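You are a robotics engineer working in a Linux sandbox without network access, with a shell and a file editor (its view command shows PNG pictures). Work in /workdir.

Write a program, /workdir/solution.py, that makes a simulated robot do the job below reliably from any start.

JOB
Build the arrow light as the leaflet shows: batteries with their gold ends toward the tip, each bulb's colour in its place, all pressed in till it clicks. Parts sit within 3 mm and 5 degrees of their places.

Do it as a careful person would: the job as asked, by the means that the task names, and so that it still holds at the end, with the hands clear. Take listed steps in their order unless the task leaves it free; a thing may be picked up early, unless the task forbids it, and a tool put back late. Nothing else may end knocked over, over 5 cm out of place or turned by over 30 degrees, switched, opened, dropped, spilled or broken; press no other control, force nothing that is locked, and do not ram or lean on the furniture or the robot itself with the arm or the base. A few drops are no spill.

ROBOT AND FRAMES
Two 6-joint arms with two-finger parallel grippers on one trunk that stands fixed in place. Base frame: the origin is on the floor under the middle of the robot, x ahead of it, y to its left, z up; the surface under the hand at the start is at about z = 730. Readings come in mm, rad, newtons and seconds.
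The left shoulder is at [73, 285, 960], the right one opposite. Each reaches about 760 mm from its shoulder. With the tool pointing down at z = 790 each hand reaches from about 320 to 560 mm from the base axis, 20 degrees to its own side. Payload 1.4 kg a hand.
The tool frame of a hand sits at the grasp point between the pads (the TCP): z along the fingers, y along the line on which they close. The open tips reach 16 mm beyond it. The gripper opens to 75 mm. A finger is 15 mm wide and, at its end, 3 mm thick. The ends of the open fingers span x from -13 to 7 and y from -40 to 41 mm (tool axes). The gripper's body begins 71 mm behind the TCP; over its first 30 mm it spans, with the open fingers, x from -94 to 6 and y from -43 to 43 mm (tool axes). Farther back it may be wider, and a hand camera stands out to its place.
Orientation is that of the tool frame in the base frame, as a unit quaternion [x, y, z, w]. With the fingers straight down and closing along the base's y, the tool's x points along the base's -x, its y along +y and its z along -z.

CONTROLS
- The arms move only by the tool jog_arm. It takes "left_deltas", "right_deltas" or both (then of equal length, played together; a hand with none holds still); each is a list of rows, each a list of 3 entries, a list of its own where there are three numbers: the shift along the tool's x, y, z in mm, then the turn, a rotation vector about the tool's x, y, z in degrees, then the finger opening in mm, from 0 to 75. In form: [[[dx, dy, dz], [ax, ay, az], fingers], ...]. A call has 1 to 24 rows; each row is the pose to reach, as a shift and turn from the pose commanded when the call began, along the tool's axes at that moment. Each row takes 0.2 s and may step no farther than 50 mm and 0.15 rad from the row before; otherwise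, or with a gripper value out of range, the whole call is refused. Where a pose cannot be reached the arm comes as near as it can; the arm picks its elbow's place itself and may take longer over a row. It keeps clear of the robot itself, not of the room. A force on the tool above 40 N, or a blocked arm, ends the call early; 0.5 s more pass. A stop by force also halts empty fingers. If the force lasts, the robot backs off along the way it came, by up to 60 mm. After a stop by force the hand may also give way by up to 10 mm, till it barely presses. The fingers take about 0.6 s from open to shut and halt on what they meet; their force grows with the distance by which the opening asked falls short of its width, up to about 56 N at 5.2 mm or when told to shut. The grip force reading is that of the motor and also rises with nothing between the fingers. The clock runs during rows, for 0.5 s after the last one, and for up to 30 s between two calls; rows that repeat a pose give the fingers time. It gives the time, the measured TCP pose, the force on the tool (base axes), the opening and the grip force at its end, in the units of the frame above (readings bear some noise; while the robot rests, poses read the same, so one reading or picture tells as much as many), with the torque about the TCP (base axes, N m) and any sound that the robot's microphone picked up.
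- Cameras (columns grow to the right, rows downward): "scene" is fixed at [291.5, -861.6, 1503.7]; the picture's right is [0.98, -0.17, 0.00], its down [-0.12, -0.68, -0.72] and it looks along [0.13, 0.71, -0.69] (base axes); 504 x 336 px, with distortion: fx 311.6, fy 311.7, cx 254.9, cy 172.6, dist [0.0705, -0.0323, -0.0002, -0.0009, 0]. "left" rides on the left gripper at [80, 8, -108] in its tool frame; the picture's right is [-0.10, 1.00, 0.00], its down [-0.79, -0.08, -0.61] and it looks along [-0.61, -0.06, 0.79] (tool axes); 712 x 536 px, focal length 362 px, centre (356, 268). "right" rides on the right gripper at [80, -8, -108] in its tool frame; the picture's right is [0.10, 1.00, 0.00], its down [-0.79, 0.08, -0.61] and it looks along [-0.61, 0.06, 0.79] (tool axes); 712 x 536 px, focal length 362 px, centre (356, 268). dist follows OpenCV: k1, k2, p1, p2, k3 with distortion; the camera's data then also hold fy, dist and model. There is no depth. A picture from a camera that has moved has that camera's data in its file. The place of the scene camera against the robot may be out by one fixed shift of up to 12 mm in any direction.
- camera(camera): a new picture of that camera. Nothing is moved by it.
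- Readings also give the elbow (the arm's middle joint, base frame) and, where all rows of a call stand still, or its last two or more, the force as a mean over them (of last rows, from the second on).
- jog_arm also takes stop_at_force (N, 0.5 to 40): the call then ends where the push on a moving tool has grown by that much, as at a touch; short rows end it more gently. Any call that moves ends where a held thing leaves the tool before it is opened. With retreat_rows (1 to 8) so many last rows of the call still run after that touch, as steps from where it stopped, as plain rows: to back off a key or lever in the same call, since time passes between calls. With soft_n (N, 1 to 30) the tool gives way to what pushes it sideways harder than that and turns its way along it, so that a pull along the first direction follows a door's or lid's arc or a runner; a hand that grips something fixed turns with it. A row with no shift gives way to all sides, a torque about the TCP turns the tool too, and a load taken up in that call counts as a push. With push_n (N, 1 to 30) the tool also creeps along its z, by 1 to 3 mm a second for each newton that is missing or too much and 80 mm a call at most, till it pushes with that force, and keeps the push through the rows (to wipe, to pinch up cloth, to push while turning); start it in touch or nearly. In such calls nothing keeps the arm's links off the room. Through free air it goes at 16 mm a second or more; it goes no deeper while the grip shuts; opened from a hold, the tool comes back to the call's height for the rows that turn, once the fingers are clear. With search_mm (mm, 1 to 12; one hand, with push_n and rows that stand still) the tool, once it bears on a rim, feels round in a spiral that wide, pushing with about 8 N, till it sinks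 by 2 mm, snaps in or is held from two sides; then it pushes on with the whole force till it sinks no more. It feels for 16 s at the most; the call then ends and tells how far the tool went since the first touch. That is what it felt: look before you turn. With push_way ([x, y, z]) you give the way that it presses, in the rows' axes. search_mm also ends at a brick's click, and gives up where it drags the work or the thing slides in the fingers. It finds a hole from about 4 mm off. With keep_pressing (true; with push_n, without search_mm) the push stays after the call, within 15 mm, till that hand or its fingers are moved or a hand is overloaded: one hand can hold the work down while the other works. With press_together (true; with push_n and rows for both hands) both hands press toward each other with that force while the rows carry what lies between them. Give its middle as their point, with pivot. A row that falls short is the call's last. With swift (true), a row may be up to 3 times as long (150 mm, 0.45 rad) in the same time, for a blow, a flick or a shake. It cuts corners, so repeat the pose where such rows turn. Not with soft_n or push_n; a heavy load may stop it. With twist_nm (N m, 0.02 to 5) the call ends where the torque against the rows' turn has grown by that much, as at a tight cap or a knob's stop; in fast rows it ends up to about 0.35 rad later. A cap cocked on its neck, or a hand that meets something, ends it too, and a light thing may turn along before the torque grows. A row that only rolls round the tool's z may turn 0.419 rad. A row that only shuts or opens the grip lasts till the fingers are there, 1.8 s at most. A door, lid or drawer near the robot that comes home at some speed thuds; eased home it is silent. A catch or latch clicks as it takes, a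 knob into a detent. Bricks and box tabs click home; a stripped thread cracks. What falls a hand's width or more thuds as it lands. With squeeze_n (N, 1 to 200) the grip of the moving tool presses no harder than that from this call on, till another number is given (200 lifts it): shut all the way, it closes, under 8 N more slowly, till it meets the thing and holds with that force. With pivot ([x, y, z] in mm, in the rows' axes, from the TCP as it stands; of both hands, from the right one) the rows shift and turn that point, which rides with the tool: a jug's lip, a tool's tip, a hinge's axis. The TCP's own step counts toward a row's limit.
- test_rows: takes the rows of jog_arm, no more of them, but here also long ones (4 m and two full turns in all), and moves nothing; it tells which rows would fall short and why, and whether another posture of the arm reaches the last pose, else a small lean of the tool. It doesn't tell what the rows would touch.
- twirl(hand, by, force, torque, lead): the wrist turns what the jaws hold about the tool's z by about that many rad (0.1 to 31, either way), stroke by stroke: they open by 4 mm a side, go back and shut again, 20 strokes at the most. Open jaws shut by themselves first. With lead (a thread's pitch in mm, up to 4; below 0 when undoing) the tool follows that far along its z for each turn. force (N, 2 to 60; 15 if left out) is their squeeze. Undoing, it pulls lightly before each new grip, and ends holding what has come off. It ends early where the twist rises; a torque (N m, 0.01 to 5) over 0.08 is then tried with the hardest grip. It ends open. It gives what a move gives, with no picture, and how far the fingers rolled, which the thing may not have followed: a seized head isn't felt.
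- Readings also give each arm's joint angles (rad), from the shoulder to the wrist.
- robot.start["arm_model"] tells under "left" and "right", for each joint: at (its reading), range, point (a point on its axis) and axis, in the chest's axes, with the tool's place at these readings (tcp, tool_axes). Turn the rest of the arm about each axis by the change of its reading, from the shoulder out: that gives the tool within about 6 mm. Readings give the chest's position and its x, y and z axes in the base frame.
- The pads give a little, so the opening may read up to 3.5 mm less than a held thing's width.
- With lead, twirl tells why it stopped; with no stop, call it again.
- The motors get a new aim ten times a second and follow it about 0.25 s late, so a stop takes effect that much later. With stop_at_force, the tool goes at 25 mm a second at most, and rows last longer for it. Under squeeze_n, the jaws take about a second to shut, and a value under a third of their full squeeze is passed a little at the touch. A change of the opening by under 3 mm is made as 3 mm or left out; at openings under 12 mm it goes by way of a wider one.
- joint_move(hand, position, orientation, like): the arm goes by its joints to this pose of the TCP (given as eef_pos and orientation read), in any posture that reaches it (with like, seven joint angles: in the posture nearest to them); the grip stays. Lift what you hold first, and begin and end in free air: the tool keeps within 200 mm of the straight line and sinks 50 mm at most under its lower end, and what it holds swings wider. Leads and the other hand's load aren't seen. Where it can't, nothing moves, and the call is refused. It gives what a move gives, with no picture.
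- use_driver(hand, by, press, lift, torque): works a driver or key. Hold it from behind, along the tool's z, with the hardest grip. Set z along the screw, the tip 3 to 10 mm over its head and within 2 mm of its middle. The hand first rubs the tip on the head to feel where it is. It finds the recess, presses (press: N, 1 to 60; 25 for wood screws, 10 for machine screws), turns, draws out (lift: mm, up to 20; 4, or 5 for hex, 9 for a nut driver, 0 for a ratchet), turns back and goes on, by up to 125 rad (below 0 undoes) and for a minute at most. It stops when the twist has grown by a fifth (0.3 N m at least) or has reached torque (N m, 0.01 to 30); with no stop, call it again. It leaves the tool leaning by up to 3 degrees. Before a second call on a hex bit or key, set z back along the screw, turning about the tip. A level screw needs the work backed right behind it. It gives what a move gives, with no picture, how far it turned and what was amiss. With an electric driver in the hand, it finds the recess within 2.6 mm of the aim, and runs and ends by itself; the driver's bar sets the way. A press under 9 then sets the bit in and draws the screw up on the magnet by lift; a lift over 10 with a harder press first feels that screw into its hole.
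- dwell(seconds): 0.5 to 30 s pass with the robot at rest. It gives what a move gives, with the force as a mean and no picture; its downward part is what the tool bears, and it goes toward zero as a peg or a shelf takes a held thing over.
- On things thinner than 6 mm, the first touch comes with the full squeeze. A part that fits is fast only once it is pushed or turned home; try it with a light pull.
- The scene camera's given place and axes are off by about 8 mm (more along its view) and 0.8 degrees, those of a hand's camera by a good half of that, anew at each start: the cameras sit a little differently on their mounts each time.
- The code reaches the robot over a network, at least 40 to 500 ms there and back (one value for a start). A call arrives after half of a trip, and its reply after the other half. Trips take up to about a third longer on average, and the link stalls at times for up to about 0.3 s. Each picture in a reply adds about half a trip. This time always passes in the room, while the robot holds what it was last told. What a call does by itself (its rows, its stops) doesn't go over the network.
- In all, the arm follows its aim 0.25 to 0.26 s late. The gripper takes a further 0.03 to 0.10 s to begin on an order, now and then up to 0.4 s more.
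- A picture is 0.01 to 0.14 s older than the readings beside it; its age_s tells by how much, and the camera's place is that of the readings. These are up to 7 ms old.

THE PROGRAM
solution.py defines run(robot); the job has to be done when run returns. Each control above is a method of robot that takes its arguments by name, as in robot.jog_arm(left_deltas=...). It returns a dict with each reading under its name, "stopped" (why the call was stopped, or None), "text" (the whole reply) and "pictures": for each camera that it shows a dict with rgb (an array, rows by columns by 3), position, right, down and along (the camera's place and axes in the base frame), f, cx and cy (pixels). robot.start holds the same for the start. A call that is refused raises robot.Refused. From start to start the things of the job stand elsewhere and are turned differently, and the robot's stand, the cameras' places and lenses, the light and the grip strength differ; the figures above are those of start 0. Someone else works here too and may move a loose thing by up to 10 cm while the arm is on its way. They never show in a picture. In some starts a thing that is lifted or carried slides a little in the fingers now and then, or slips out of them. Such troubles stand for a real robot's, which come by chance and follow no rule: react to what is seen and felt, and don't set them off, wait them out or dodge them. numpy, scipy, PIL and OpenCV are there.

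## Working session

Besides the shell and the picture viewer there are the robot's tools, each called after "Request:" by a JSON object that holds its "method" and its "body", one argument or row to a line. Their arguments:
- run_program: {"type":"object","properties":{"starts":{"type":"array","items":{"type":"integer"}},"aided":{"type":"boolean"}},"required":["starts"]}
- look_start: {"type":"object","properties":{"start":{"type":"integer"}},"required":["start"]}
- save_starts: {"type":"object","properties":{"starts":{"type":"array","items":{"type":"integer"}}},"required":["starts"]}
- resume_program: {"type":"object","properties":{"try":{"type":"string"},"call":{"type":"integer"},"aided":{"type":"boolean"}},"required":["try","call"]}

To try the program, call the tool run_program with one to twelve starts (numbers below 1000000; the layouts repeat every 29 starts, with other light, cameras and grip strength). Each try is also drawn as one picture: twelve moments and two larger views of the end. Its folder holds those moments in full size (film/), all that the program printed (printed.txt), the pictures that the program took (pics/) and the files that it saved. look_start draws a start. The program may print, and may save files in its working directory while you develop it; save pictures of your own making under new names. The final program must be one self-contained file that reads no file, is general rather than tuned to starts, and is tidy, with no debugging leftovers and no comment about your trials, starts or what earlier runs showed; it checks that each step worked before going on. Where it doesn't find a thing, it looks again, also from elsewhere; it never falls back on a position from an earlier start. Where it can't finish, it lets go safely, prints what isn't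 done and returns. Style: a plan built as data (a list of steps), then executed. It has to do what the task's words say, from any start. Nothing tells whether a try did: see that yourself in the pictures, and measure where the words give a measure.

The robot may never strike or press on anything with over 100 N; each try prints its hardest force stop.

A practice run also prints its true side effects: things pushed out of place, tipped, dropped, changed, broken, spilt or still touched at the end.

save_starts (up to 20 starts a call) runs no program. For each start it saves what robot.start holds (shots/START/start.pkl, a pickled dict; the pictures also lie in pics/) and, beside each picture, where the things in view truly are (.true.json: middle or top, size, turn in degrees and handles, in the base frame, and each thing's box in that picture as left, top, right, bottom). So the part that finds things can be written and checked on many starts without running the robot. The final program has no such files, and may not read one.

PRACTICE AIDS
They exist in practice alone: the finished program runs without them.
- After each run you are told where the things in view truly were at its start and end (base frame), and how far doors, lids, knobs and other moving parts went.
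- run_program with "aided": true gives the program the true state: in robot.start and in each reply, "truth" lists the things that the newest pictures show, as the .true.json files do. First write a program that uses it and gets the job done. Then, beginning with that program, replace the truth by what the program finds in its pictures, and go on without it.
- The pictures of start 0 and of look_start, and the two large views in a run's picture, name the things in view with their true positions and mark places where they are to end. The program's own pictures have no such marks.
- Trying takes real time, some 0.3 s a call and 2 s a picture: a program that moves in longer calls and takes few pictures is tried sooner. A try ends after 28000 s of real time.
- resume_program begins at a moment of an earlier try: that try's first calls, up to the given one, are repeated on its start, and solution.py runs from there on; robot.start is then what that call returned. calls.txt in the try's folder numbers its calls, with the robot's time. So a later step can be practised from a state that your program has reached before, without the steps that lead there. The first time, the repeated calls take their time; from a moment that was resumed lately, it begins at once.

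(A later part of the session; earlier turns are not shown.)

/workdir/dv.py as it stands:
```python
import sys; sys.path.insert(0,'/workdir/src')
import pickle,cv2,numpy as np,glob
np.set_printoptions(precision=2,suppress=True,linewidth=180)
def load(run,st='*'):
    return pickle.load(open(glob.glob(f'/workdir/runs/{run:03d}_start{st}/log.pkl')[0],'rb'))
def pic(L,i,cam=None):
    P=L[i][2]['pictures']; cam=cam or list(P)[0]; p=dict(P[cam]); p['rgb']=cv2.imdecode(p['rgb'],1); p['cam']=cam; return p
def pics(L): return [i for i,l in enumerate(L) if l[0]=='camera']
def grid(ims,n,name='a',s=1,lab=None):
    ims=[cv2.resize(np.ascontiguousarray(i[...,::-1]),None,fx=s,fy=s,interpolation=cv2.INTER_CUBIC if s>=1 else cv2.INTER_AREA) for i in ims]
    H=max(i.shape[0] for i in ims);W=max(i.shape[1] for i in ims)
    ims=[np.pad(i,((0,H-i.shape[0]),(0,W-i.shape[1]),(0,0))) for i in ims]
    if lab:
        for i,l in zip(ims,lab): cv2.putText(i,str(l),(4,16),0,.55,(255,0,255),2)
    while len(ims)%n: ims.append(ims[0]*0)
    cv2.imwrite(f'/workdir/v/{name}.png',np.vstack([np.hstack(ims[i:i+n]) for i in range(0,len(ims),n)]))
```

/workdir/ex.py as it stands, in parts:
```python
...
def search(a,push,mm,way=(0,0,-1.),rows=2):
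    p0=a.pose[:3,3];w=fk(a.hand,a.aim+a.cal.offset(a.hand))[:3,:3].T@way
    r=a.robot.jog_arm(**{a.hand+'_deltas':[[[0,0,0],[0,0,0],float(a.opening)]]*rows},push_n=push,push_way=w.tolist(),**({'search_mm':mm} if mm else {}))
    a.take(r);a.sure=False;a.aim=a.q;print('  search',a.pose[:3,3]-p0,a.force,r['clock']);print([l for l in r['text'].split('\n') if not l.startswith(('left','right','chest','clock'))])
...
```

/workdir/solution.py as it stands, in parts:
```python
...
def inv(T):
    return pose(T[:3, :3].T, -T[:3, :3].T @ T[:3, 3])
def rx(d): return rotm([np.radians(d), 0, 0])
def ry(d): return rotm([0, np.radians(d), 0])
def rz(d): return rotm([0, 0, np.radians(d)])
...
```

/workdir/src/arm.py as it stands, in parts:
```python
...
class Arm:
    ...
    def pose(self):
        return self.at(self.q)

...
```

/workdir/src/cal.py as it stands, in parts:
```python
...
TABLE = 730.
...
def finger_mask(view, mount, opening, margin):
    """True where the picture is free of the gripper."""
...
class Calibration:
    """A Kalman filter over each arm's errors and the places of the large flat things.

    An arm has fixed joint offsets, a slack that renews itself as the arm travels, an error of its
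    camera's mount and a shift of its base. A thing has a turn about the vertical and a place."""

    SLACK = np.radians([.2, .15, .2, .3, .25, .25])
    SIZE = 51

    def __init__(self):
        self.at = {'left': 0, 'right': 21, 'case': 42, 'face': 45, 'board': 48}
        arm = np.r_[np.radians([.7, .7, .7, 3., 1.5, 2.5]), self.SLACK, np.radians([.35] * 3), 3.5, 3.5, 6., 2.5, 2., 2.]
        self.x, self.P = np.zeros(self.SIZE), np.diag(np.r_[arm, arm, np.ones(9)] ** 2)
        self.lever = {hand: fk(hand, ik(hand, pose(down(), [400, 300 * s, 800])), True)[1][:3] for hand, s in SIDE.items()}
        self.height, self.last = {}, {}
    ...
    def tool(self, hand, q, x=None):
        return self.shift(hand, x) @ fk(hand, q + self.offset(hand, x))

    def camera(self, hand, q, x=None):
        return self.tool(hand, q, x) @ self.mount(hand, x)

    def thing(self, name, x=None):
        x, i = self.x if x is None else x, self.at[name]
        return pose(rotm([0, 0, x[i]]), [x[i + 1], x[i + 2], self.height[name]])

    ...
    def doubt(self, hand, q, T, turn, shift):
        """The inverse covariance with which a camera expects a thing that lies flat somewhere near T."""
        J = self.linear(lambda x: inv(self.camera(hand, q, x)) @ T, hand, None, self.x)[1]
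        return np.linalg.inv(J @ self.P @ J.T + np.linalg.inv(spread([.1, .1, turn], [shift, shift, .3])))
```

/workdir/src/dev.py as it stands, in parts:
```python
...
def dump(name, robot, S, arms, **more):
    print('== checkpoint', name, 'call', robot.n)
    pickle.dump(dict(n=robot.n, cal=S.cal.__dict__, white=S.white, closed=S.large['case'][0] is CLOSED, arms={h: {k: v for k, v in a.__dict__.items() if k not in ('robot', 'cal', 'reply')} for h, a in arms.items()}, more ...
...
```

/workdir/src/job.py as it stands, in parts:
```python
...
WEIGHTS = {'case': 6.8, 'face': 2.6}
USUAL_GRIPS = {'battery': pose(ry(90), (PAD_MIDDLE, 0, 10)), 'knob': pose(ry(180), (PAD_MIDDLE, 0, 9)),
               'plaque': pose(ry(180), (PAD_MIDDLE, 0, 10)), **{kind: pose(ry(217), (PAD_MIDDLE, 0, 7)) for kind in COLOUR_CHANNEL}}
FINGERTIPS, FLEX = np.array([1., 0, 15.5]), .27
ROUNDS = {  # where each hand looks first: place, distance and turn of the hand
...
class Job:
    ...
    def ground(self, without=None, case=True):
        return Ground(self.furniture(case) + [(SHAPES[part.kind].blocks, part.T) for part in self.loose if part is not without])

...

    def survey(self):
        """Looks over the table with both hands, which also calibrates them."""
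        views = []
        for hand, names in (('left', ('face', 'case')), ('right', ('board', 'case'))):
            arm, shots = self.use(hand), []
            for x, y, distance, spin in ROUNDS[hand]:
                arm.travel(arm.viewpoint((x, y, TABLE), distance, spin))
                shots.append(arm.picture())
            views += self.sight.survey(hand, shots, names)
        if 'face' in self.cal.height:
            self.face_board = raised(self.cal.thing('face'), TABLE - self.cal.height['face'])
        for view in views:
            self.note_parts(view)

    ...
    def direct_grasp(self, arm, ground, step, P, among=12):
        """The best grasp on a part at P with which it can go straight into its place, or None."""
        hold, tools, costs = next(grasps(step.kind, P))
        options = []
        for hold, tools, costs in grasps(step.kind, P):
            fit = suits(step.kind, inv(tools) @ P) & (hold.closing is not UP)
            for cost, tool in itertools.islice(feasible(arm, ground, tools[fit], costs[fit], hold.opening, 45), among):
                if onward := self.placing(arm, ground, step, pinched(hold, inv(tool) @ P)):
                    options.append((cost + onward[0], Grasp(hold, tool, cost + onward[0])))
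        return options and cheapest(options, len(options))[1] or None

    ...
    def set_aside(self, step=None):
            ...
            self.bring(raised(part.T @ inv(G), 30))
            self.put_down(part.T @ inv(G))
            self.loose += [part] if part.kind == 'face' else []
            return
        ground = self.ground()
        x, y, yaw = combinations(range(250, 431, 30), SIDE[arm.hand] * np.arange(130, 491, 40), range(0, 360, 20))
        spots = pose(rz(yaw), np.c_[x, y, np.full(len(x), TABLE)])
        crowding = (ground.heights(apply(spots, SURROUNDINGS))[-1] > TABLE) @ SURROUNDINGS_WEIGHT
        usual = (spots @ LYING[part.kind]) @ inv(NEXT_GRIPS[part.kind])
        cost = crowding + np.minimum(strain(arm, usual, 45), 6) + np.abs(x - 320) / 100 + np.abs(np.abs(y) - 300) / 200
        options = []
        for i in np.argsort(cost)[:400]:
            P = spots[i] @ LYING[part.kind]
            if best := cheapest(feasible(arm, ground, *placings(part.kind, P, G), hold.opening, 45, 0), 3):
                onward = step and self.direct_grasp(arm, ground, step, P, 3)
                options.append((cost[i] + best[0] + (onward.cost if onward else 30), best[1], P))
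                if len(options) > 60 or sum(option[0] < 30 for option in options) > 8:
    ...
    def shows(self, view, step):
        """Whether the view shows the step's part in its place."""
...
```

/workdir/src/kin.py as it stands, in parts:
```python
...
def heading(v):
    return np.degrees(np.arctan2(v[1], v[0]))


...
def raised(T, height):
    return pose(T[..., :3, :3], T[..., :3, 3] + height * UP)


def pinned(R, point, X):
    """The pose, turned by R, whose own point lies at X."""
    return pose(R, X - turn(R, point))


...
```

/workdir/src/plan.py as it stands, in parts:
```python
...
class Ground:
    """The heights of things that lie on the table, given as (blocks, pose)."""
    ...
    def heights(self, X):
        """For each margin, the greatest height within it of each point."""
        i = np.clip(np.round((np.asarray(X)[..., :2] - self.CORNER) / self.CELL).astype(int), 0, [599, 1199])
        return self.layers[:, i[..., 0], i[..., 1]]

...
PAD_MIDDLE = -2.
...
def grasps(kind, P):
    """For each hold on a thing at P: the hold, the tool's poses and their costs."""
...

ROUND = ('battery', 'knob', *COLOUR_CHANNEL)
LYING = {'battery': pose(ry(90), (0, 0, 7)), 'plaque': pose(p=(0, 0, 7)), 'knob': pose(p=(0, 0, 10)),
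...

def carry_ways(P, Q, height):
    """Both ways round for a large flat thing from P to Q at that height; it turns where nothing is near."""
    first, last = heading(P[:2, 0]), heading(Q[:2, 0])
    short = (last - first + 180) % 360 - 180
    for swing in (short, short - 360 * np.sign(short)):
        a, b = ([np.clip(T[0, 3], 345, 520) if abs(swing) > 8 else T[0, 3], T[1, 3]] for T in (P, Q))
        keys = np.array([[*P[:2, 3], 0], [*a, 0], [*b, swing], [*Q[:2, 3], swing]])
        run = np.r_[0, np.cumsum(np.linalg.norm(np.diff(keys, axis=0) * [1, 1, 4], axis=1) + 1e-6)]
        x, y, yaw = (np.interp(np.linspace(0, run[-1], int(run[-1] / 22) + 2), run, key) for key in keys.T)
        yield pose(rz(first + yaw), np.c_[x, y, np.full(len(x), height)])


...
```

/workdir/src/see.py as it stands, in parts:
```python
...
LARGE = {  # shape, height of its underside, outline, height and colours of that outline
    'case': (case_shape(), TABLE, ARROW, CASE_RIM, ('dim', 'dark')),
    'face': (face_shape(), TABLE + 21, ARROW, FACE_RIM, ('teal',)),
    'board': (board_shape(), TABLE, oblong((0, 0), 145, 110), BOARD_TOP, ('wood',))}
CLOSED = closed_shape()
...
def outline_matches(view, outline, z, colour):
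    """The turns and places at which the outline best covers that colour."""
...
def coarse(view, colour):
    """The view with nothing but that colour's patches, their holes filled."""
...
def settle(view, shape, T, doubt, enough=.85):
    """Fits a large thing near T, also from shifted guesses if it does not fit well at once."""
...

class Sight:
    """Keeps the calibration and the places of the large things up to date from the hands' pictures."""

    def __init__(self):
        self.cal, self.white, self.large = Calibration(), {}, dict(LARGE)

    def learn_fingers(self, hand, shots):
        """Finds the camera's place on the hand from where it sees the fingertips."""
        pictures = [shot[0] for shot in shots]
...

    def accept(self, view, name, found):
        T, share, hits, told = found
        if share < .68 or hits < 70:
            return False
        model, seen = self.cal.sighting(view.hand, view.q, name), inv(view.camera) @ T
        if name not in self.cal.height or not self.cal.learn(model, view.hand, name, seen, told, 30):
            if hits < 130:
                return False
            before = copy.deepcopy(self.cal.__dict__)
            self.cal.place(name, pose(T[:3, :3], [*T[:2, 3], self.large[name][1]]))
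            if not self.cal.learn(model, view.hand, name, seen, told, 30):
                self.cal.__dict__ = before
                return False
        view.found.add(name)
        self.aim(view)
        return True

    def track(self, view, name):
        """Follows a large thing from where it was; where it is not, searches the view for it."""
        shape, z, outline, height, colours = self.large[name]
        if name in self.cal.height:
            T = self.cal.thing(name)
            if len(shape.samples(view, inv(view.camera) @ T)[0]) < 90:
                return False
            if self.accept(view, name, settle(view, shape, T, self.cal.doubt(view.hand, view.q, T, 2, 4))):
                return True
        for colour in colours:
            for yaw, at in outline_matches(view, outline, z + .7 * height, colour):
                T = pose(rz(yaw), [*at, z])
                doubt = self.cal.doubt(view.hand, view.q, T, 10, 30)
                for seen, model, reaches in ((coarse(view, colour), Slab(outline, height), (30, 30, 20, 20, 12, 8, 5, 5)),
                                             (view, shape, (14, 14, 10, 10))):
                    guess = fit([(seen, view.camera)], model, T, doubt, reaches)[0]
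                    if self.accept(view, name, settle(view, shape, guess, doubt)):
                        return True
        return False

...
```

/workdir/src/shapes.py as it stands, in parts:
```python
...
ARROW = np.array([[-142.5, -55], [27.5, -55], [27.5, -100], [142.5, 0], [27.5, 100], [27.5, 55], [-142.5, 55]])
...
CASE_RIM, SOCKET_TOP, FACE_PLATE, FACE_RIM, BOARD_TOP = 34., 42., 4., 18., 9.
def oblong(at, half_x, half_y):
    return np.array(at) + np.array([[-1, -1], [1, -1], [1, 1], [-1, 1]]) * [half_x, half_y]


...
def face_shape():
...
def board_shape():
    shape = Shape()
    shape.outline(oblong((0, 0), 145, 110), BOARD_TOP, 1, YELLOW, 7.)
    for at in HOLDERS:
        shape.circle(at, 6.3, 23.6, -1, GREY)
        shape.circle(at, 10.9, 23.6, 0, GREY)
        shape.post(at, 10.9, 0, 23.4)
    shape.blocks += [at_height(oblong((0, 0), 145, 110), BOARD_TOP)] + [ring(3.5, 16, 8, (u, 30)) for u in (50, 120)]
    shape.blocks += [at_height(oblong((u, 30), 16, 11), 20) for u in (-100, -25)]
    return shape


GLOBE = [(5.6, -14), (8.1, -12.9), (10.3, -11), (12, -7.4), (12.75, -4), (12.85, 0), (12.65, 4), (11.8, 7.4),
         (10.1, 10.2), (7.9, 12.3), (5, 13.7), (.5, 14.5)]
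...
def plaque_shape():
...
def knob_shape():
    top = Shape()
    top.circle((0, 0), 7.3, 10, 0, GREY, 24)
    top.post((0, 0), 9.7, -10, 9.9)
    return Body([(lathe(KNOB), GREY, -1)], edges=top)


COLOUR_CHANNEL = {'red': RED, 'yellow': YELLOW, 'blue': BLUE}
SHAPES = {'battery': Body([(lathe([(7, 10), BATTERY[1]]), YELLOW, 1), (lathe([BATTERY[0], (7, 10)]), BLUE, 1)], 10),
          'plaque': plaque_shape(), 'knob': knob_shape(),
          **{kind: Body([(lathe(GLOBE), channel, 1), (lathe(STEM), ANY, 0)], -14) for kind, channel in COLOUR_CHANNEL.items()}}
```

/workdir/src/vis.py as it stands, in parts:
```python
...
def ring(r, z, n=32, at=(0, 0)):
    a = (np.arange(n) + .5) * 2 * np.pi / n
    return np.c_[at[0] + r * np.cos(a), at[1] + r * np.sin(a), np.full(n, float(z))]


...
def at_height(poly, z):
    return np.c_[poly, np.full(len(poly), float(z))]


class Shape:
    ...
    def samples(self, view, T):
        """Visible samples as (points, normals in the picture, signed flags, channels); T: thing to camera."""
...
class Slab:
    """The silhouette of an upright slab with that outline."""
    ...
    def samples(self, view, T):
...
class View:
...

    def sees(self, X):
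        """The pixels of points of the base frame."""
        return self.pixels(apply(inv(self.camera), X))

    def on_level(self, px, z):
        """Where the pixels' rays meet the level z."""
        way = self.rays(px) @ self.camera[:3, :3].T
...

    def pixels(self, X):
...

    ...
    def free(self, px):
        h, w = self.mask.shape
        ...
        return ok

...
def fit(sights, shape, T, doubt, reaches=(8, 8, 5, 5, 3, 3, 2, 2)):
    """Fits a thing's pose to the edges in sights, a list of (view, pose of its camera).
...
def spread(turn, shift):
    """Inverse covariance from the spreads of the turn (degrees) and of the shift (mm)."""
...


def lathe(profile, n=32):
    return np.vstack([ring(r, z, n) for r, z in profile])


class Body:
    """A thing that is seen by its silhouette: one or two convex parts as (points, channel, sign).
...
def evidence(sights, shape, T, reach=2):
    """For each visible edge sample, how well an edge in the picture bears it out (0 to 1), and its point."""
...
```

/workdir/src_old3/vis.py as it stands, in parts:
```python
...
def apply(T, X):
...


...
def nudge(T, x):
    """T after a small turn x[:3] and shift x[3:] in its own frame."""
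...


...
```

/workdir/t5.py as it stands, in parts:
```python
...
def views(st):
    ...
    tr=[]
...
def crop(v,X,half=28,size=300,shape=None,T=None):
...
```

```bash
cd /workdir && python3 - <<'E'
def sub(f,a,b,n=1):
    s=open('src/'+f).read();assert a in s,(f,a);open('src/'+f,'w').write(s.replace(a,b) if n==0 else s.replace(a,b,n))
sub('cal.py',"np.radians([.2, .15, .2, .3, .25, .25])","np.radians([.28, .21, .28, .42, .35, .35])")
sub('vis.py','''    def sees(self, X):''','''    def without(self, things):
        """The view with those things, given as (blocks, pose), left out."""
        covered, rest = np.zeros(self.mask.shape, np.uint8), copy.copy(self)
        for X in (apply(inv(self.camera) @ T, block) for blocks, T in things for block in blocks):
            if X[:, 2].min() > 20:
                cv2.fillConvexPoly(covered, cv2.convexHull(np.round(np.clip(self.pixels(X), -2000, 2000)).astype(np.int32)), 1)
        rest.mask = self.mask & (cv2.dilate(covered, np.ones((7, 7), np.uint8)) == 0)
        return rest

    def from_tool(self, mount, opening):
        """The view with the tool's frame in place of the base's."""
        view = copy.copy(self)
        view.camera, view.mask = mount, finger_mask(self, mount, opening, 3)
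        return view

    def distance(self, X):
        return np.linalg.norm(X - self.camera[:3, 3])

    def sees(self, X):''')
sub('vis.py','''def lathe(''','''def outer_spread(T, turns, shifts):
    """The same for a thing at T, with the spreads given about and along the axes of T's outer frame."""
    R = np.kron(np.eye(2), T[:3, :3])
    return R.T @ spread(turns, shifts) @ R


def lathe(''')
sub('shapes.py',"'plaque': plaque_shape(), 'knob': knob_shape(),","'face': face_shape(), 'plaque': plaque_shape(), 'knob': knob_shape(),")
s=open('src/shapes.py').read()+'''GLOBES = {kind: Body([(lathe(GLOBE), channel, 1)]) for kind, channel in COLOUR_CHANNEL.items()}
FACE_BOARD = [at_height(oblong((0, 0), 155, 115), BOARD_TOP), at_height(oblong((0, 0), 125, 50), 21)]
CASE_FOOT = at_height(np.vstack([a + np.outer(np.linspace(0, 1, 14), b - a) * size + a * (size - 1)
                                 for a, b in zip(ARROW, np.roll(ARROW, -1, 0)) for size in (1, .66, .33)]), 3)
ROUND = ('battery', 'knob', *COLOUR_CHANNEL)
LYING = {'battery': pose(ry(90), (0, 0, 7)), 'plaque': pose(p=(0, 0, 7)), 'knob': pose(p=(0, 0, 10)),
         **{kind: pose(ry(75), (0, 0, 12.9)) for kind in COLOUR_CHANNEL}}
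FEET = {'battery': [(0, 0, z) for z in (0, -12, 12, -23, 23)], 'knob': [(0, 0, 0)],
        'plaque': [(0, 0, 0)] + [(x, y, 0) for x in (-48, -24, 0, 24, 48) for y in (-11, 11)],
        **{kind: [(0, 0, z) for z in (0, -18, -24, -30)] for kind in COLOUR_CHANNEL}}
'''
open('src/shapes.py','w').write(s)
s=open('src/plan.py').read();i=s.index("ROUND = (");j=s.index("def carry_ways")
s=s[:i]+'''def followed(grasp, before, part):
    """The grasp's tool pose, shifted and swung as the part has been since it was at before."""
    axis = 2 if part.kind in ROUND else 0
    swing = heading(part.T[:2, axis]) - heading(before[:2, axis]) if abs(before[2, axis]) < .8 else 0
    point = apply(inv(grasp.tool) @ before, grasp.hold.point)
    return pinned(rz(swing) @ grasp.tool[:3, :3], point, apply(part.T, grasp.hold.point))


'''+s[j:]
open('src/plan.py','w').write(s)
sub('job.py',"'battery': pose(ry(90), (PAD_MIDDLE","'battery': pose(ry(-90), (PAD_MIDDLE")
sub('job.py',"NEXT_GRIPS","USUAL_GRIPS")
sub('job.py',"FINGERTIPS, FLEX =","SURROUNDINGS = np.vstack([ring(r, 0, 12) for r in (4, 25, 48, 85)])\nSURROUNDINGS_WEIGHT = np.repeat([9, 9, 3, .3], 12)\nFINGERTIPS, FLEX =")
sub('job.py',"        hold, tools, costs = next(grasps(step.kind, P))\n","")
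# see.py
sub('see.py',"'face': (face_shape(),","'face': (SHAPES['face'],")
sub('see.py','''class Sight:''','''def outline_fits(view, large, z, doubt):
    """Fits of a large thing at about the height z, wherever its outline matches; doubt gives the doubt about a guess."""
    shape, _, outline, height, colours = large
    for colour in colours:
        for yaw, at in outline_matches(view, outline, z + .7 * height, colour):
            T = pose(rz(yaw), [*at, z])
            for seen, model, reaches in ((coarse(view, colour), Slab(outline, height), (30, 30, 20, 20, 12, 8, 5, 5)),
                                         (view, shape, (14, 14, 10, 10))):
                yield settle(view, shape, fit([(seen, view.camera)], model, T, doubt(T), reaches)[0], doubt(T))


class Sight:''')
sub('see.py','''        self.cal, self.white, self.large = Calibration(), {}, dict(LARGE)
''','''        self.cal, self.white, self.large, self.closed = Calibration(), {}, dict(LARGE), False

    def close(self, closed):
        """Notes whether the case has the face on."""
        self.closed, self.large['case'] = closed, (CLOSED, TABLE, ARROW, CASE_RIM + FACE_RIM, ('teal',)) if closed else LARGE['case']
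''')
sub('see.py',"def accept(self, view, name, found):","def accept(self, view, name, found, least=70):")
sub('see.py',"hits < 70:","hits < least:")
s=open('src/see.py').read();i=s.index("    def track(");j=s.index("    def survey(")
s=s[:i]+'''    def track(self, view, name, glimpse=False):
        """Follows a large thing from where it was; where it is not, searches the view for it.

        With glimpse, a small part of it is enough and there is no search."""
        shape, z, least = *self.large[name][:2], 35 if glimpse else 70
        if name in self.cal.height:
            T = self.cal.thing(name)
            if len(shape.samples(view, inv(view.camera) @ T)[0]) < 1.3 * least:
                return False
            if self.accept(view, name, settle(view, shape, T, self.cal.doubt(view.hand, view.q, T, 2, 4)), least):
                return True
        fits = outline_fits(view, self.large[name], z, lambda T: self.cal.doubt(view.hand, view.q, T, 10, 30))
        return not glimpse and any(self.accept(view, name, found) for found in fits)

'''+s[j:]
open('src/see.py','w').write(s)
E
cat > src/parts.py <<'E'
# ---------------------------------------------------------------- finding the loose parts

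class Part:
    """A loose part. Bulbs, batteries and the knob have z along their axis, toward the globe's top,
    the gold end and the lid; a bulb's origin is the middle of its globe.

    flat tells that it rests squarely on what is under it, snags how often it gave trouble."""

    def __init__(self, kind, T, score=0., snags=0):
        self.kind, self.T, self.score, self.snags, self.flat = kind, T, score, snags, False

    @property
    def place(self):
        return self.T[:3, 3]

    def overlaps(self, other):
        reach = {'face': 400, 'plaque': 60, 'battery': 13}.get(self.kind, 20) if self.kind == other.kind else 12
        return np.linalg.norm(self.place - other.place) < reach


def filled(mask, size):
    mask = cv2.morphologyEx(mask.astype(np.uint8), cv2.MORPH_CLOSE, cv2.getStructuringElement(cv2.MORPH_ELLIPSE, (size, size)))
    return cv2.drawContours(mask, cv2.findContours(mask, cv2.RETR_EXTERNAL, cv2.CHAIN_APPROX_SIMPLE)[0], -1, 1, -1)


def on_table(X):
    return 150 < X[0] < (780 if X[1] < -200 else 690) and abs(X[1]) < 730 and TABLE - 6 < X[2] < TABLE + 90


def spots(view, mask, radius, level):
    """The middles, at that level, of the patches that are about twice radius thick."""
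    depth, found = cv2.distanceTransform(np.pad(mask, 1), cv2.DIST_L2, 5)[1:-1, 1:-1], []
    rows, cols = np.nonzero((depth >= cv2.dilate(depth, np.ones((7, 7), np.uint8))) & (depth > 2.5))
    for i in np.argsort(-depth[rows, cols])[:150]:
        X = view.on_level([cols[i], rows[i]], level)
        away = apply(inv(view.camera), X)[2]
        size = depth[rows[i], cols[i]] * away / view.f / radius
        if on_table(X) and away < 560 and .55 < size < 1.7 and all(np.linalg.norm(X - Y) > 1.4 * radius for Y in found):
            found.append(X)
    return found


def share_of(view, mask, where):
    where = where & view.mask
    return mask[where].mean() if where.any() else 0.


def outward_shape(kind, T):
    """What shows of a part at T; a standing bulb's stem is inside something."""
    return GLOBES[kind] if kind in GLOBES and T[2, 2] > .95 else SHAPES[kind]


def judge(view, kind, T):
    """How much speaks for that part at T, and the share of its edges that the picture shows."""
    shape = outward_shape(kind, T)
    seen = evidence([(view, view.camera)], shape, T)[0]
    if len(seen) < 14:
        return -99., 0.
    score, share = (seen - .4).sum(), seen.mean()
    if kind in ROUND:
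        patch = shape.patch(view, inv(view.camera) @ T)
        if kind == 'battery':
            wanted = [(patch == 1, view.colour('gold') | view.colour('yellow'), .15), (patch == 2, view.colour('navy'), .4)]
        else:
            wanted = [(patch == 1, view.colour('dim' if kind == 'knob' else kind), .35)]
        for where, mask, least in wanted:
            if (where & view.mask).sum() > 25 and share_of(view, mask, where) < least:
                return -99., 0.
        if kind in COLOUR_CHANNEL:
            stem = (patch == 2) & view.mask
            score -= .25 * np.sqrt(stem.sum()) * share_of(view, view.colour('wood') | view.colour(kind), stem)
    return score, share


def best_guess(view, kind, guesses, doubt, keep=4):
    """The best of the guessed poses after fitting, as a Part, or None."""
    sights, best = [(view, view.camera)], None
    if len(guesses) > keep:
        guesses = sorted(guesses, key=lambda T: -(evidence(sights, outward_shape(kind, T), T, 4)[0] - .4).sum())[:keep]
    for T in guesses:
        T = fit(sights, outward_shape(kind, T), T, doubt(T), (7, 5, 4, 3, 2, 2))[0]
        score, share = judge(view, kind, T)
        if share > .45 and on_table(T[:3, 3]) and (best is None or score > best.score):
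            best = Part(kind, T, score)
    return best


def best_of(parts):
    return max(filter(None, parts), key=lambda part: part.score, default=None)


def lying_doubt(swing, tilt, shift, rise):
    return lambda T: outer_spread(T, [tilt, tilt, swing], [shift, shift, rise])


def rested(view, part, ground):
    """The part fitted again as resting squarely on what is under it, where that fits as well."""
    kind, axis = part.kind, part.T[:3, 2 if part.kind in ROUND else 0]
    if kind == 'face' or (kind in GLOBES and axis[2] > .95) or (kind == 'knob' and axis[2] < .8):
        return part
    best = None
    for level in TABLE + np.array([0, BOARD_TOP, CASE_RIM + FACE_PLATE]):
        T = pose(rz(heading(axis)) @ LYING[kind][:3, :3], view.on_level(view.sees(part.place), level + LYING[kind][2, 3]))
        under = ground.heights(apply(T, FEET[kind]))
        square = (np.abs(under[[0, 2]] - level) < 1).all()
        if abs(T[2, 3] - part.place[2]) < 12 and (square or (kind in GLOBES and abs(under[0, 0] - level) < 1)):
            again = best_guess(view, kind, [T if square else pose(part.T[:3, :3], T[:3, 3])], lying_doubt(8, .7 if square else 6, 5, 1.2))
            if again and again.score > .85 * part.score - 2:
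                again.flat = square
                best = best_of([best, again])
    return best or part


def find_bulbs(view, kind, wanted, ground):
    ball = Body([(lathe([(13.3 * np.sin(a), 13.3 * np.cos(a)) for a in np.linspace(.1, 3.04, 12)], 24), COLOUR_CHANNEL[kind], 1)])
    for X in filter(wanted, spots(view, filled(view.colour(kind), 5), 13, TABLE + 22)):
        X = fit([(view, view.camera)], ball, pose(p=X), spread(.1, [12, 12, 9]), (12, 12, 8, 6, 4, 4))[0][:3, 3]
        at = view.on_level(view.sees(X), np.clip(X[2], TABLE + 13, TABLE + 55))
        found = [best_guess(view, kind, [pose(rz(a) @ ry(t), at) for a in range(0, 360, 12) for t in (75, 94)], lying_doubt(15, 6, 6, 4), 6)]
        for top in (HOLDER_TOP, SOCKET_TOP):
            at = view.on_level(view.sees(X), TABLE + top + 18)
            if ground.heights(at)[-2] > TABLE + top - 2 and (standing := best_guess(view, kind, [pose(p=at)], lying_doubt(1, 1, 5, 1.5))):
                standing.flat = True
                standing.score *= 1.25
                found.append(standing)
        yield best_of(found)


def find_batteries(view, wanted):
    navy, done = filled(view.colour('navy'), 3), set()
    labels = cv2.connectedComponents(navy)[1]
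    for X in filter(wanted, spots(view, navy, 7, TABLE + 13)):
        rows, cols = np.nonzero(labels == labels[tuple(np.round(view.sees(X)).astype(int)[::-1])])
        near = view.on_level(np.c_[cols, rows], TABLE + 13)
        middle = near[np.linalg.norm(near - X, axis=1) < 40].mean(0)
        if tuple(middle.round()) not in done:
            done.add(tuple(middle.round()))
            anchors = [view.on_level(view.sees(middle), TABLE + z) for z in (8, 17, 28)] + [X]
            guesses = [nudge(pose(rz(a) @ ry(t), at), [0, 0, 0, 0, 0, 7.5]) for at in anchors for a in range(0, 360, 12) for t in (75, 90, 105)]
            yield best_guess(view, 'battery', guesses, lying_doubt(12, 6, 8, 4), 8)


def find_plaque(view, wanted, bulbs):
    text = view.without([(SHAPES['red'].blocks, part.T) for part in bulbs if part.kind == 'red']).colour('pink')
    rows, cols = np.nonzero(text & (cv2.blur(view.colour('white') * np.float32(1), (15, 15)) > .08))
    points = view.on_level(np.c_[cols, rows], TABLE + 20)[:, :2]
    points = points[(points[:, 0] > 150) & (points[:, 0] < 830) & (np.abs(points[:, 1]) < 760)]
    cells = np.zeros((180, 400), np.uint8)
    index = tuple(((points - [130, -800]) // 4).astype(int).T)
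    cells[index] = 1
    count, labels = cv2.connectedComponents(cv2.dilate(cells, np.ones((3, 3), np.uint8)))
    for k in range(1, count):
        letters = points[labels[index] == k]
        if len(letters) < 40 or not wanted(np.r_[letters.mean(0), TABLE]):
            continue
        way = np.linalg.eigh(np.cov(letters.T))[1][:, 1]
        along = (letters - letters.mean(0)) @ way
        length = np.ptp(along)
        if 28 < length < 100:
            middle = view.sees([*(letters.mean(0) + way * (along.max() + along.min()) / 2), TABLE + 20])
            slides = [0] if length > 62 else np.arange(-1, 1.01, .25) * (72 - length) / 2
            guesses = [nudge(pose(rz(heading(way) + a) @ rx(t), view.on_level(middle, TABLE + z)), [0, 0, 0, s, 0, -7])
                       for a in (0, 180) for t in (-18, 0, 18) for z in (14, 19, 24, 32, 56) for s in slides]
            yield best_guess(view, 'plaque', guesses, lying_doubt(5, 8, 6, 4), 8)


def find_knob(view, wanted):
    for X in filter(wanted, spots(view, filled(view.colour('dark'), 3), 11.5, TABLE + 17)):
        levels = [view.on_level(view.sees(X), TABLE + z) for z in (10, 19, 50)]
        yield best_of(best_guess(view, 'knob', [pose(R, at) for R in turns for at in levels], lying_doubt(15, 2, 6, 2))
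                      for turns in ([np.eye(3)], rz(np.arange(0, 360, 20)) @ ry(90)))


def find_face(view):
    for z in (TABLE + 21, TABLE + 3, TABLE + 40):
        for T, share, hits, _ in outline_fits(view, LARGE['face'], z, lying_doubt(10, 4, 30, 10)):
            if share > .7 and hits > 120:
                return Part('face', T, hits * share)
    return None


def find_parts(view, kinds, ground, wanted=lambda X: True):
    """The parts of these kinds that the view shows at the wanted places, the plainest first."""
    parts = [part for kind in COLOUR_CHANNEL if kind in kinds for part in find_bulbs(view, kind, wanted, ground) if part]
    parts += find_plaque(view, wanted, list(parts)) if 'plaque' in kinds else []
    parts += find_batteries(view, wanted) if 'battery' in kinds else []
    parts += find_knob(view, wanted) if 'knob' in kinds else []
    parts += [find_face(view)] if 'face' in kinds else []
    return [rested(view, part, ground) for part in distinct(filter(None, parts))]


def distinct(parts):
    kept = []
    for part in sorted(parts, key=lambda p: -p.score):
        if not any(part.overlaps(other) for other in kept):
            kept.append(part)
    return kept


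def refit(view, part, ground):
    """Corrects the part's pose from a closer view; tells whether the view shows it."""
    if part.kind == 'face':
        T, share, hits, _ = settle(view, SHAPES['face'], part.T, lying_doubt(3, 1, 5, 3)(part.T))
        best = Part('face', T, hits * share) if share > .68 and hits > 70 else None
    else:
        guesses = [pose(part.T[:3, :3], part.place + [x, y, 0]) for x, y in itertools.product((0, -4, 4), repeat=2)]
        best = best_guess(view, part.kind, guesses, lying_doubt(6, .7, 4, 1.5) if part.flat else lying_doubt(6, 4, 4, 3), 9)
    if best is None:
        best = best_of(find_parts(view, [part.kind], ground, lambda X: np.linalg.norm(X - part.place) < 60))
        part.flat = bool(best and best.flat)
    if best:
        part.T = best.T
    return best is not None


def is_at(view, kind, T):
    """Whether the view shows a part of that kind at T."""
    best = best_guess(view, kind, [T], lying_doubt(2, 1, 2, 1.5))
    return bool(best) and np.linalg.norm(best.place - T[:3, 3]) < 4


def in_hand(view, kind, G):
    """The pose in the tool of a part that was held as G, from a view in the tool's frame."""
    def attempt(guess, turns, shift):
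        T, share, hits, _ = fit([(view, view.camera)], SHAPES[kind], guess, outer_spread(guess, turns, [shift, .7, shift]),
                                (10, 8, 6, 5, 4, 3, 2, 2))
        return share * (hits > 20), T

    swing = 8 if kind in GLOBES or kind == 'knob' else 2
    best = attempt(G, [swing, 3, swing], 1.5)
    for tilt, x, z in itertools.product((0, -14, 14), (0, -5, 5), (0, 5)):
        if best[0] > .7:
            break
        share, T = attempt(pose(ry(tilt) @ G[:3, :3], G[:3, 3] + [x, 0, z]), [swing, 7, swing], 3)
        best = (share, T) if share > best[0] + .1 else best
    return best[1] if best[0] > .45 else G
E
sed -i 's/^CASE_RIM, SOCKET_TOP, FACE_PLATE, FACE_RIM, BOARD_TOP = .*/CASE_RIM, SOCKET_TOP, FACE_PLATE, FACE_RIM, BOARD_TOP, HOLDER_TOP = 34., 42., 4., 18., 9., 23.6/; s/-1, GREY)\(.*\)23.6/XX/; s/6.3, 23.6,/6.3, HOLDER_TOP,/; s/10.9, 23.6,/10.9, HOLDER_TOP,/; s/10.9, 0, 23.4)/10.9, 0, HOLDER_TOP - .2)/' src/shapes.py
cat > t6.py <<'E'
exec(open('t5.py').read())
import time
from multiprocessing import Pool
def kind(t):
    n=t['name'];return n.split()[0] if 'push-in' in n else 'battery' if 'batt' in n else 'plaque' if 'plaq' in n else 'knob' if 'knob' in n else 'face' if 'teal' in n else None
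def centre(p): return apply(p.T,[0,0,-9]) if p.kind in COLOUR_CHANNEL else apply(p.T,[0,0,9]) if p.kind=='face' else p.place
def job(st):
    S,V,tr=views(st);tr=[t for t in tr if kind(t)];R=[];bad=[];t0=time.time()
    g=Ground([(LARGE[n][0].blocks,S.cal.thing(n)) for n in('case','board')]+[(FACE_BOARD,raised(S.cal.thing('face'),-21))])
    for k,v in enumerate(V):
        P=find_parts(v,SHAPES,g);used=set()
        for p in P:
            c=[t for t in tr if kind(t)==p.kind];t=min(c,key=lambda t:np.linalg.norm(centre(p)-t['centre']));e=centre(p)-t['centre'];used.add(id(t));d=np.linalg.norm(v.camera[:3,3]-p.place)
            wrong=np.linalg.norm(e)>20;off=np.linalg.norm(e[:2])>7 or (p.kind in('plaque','face') and abs((heading(p.T[:2,0])-t['yaw']+180)%360-180)>8)
            R.append((p.kind,'false' if wrong else 'off' if off else 'ok',d,p.score,*e))
            if wrong or off and d<330: bad.append((crop(v,p.place,45,240,SHAPES[p.kind],p.T),f'{st}.{k} {p.kind[:3]} {p.score:.0f} {"F" if wrong else np.linalg.norm(e).round()}'))
        for t in tr:
            X=np.array(t['centre']);d=np.linalg.norm(v.camera[:3,3]-X)
            if id(t) not in used and kind(t)!='face' and d<420 and v.free(v.sees(ring(24,X[2],8,X[:2]))).all() and apply(inv(v.camera),X)[2]>50:
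                R.append((kind(t),'miss',d,0,0,0,0));bad.append((crop(v,X,45,240),f'{st}.{k} {kind(t)[:3]} miss {d:.0f}'))
    return R,bad,time.time()-t0
cv2.setNumThreads(1);O=Pool(2).map(job,(0,2,7,10,12,17,23,26),1);R=sum((o[0] for o in O),[]);bad=sum((o[1] for o in O),[]);print([round(o[2]) for o in O],len(bad))
for k in SHAPES:
    r=[x for x in R if x[0]==k];print(k,{s:sum(x[1]==s for x in r) for s in ('ok','off','false','miss')},'close err',np.std([x[4:] for x in r if x[1]=='ok' and x[2]<300] or [[0,0,0]],0),np.mean([x[4:] for x in r if x[1]=='ok' and x[2]<300] or [[0,0,0]],0),np.percentile([x[3] for x in r if x[1]=='ok'],[2,10,50]),'false',np.percentile([x[3] for x in r if x[1]=='false'] or [0],[50,90,100]))
pickle.dump(bad,open('bad.pkl','wb'));bad=bad[::max(1,len(bad)//40)][:40];grid([b[0] for b in bad],8,'a',.9,[b[1] for b in bad])
E
time OMP_NUM_THREADS=1 python3 t6.py
```

```text
[24, 28, 26, 23, 27, 23, 24, 25] 616
battery {'ok': 116, 'off': 17, 'false': 1, 'miss': 9} close err [2.34 1.58 2.56] [ 1.85 -0.73 -0.31] [ 5.77  9.59 19.21] false [5.56 5.56 5.56]
face {'ok': 24, 'off': 0, 'false': 1, 'miss': 0} close err [0. 0. 0.] [0. 0. 0.] [128.4  179.87 345.67] false [98.27 98.27 98.27]
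plaque {'ok': 59, 'off': 6, 'false': 0, 'miss': 0} close err [2.09 1.51 0.75] [ 2.1  -0.46  0.45] [38.09 52.42 87.7 ] false [0. 0. 0.]
knob {'ok': 4, 'off': 1, 'false': 506, 'miss': 1} close err [0. 0. 0.] [0. 0. 0.] [3.4  4.41 8.96] false [ 7.83 15.77 26.63]
red {'ok': 179, 'off': 12, 'false': 5, 'miss': 1} close err [1.98 1.64 1.71] [ 1.92 -0.41  0.15] [ 7.64 10.1  19.57] false [13.34 15.2  16.25]
yellow {'ok': 134, 'off': 14, 'false': 17, 'miss': 23} close err [1.44 1.64 4.09] [ 1.05 -0.68  1.26] [ 9.87 13.46 23.89] false [12.52 14.92 17.99]
blue {'ok': 170, 'off': 16, 'false': 10, 'miss': 16} close err [1.88 1.27 1.7 ] [ 1.53 -0.5  -0.12] [ 8.49 11.98 22.93] false [11.5  13.71 17.62]
real	1m43.899s
user	3m21.221s
sys	0m0.899s
```

```bash
cd /workdir && python3 -c "
from dv import *
bad=pickle.load(open('bad.pkl','rb'));k=[b for b in bad if 'kno' in b[1]];bad=[b for b in bad if 'kno' not in b[1] and ('F' in b[1] or 'miss' in b[1])]
bad=bad[::max(1,len(bad)//40)][:40]+[b for b in k if 'F' not in b[1]]+k[::90];grid([b[0] for b in bad],10,'a',.75,[b[1] for b in bad])"
```

```text
(no output)
```

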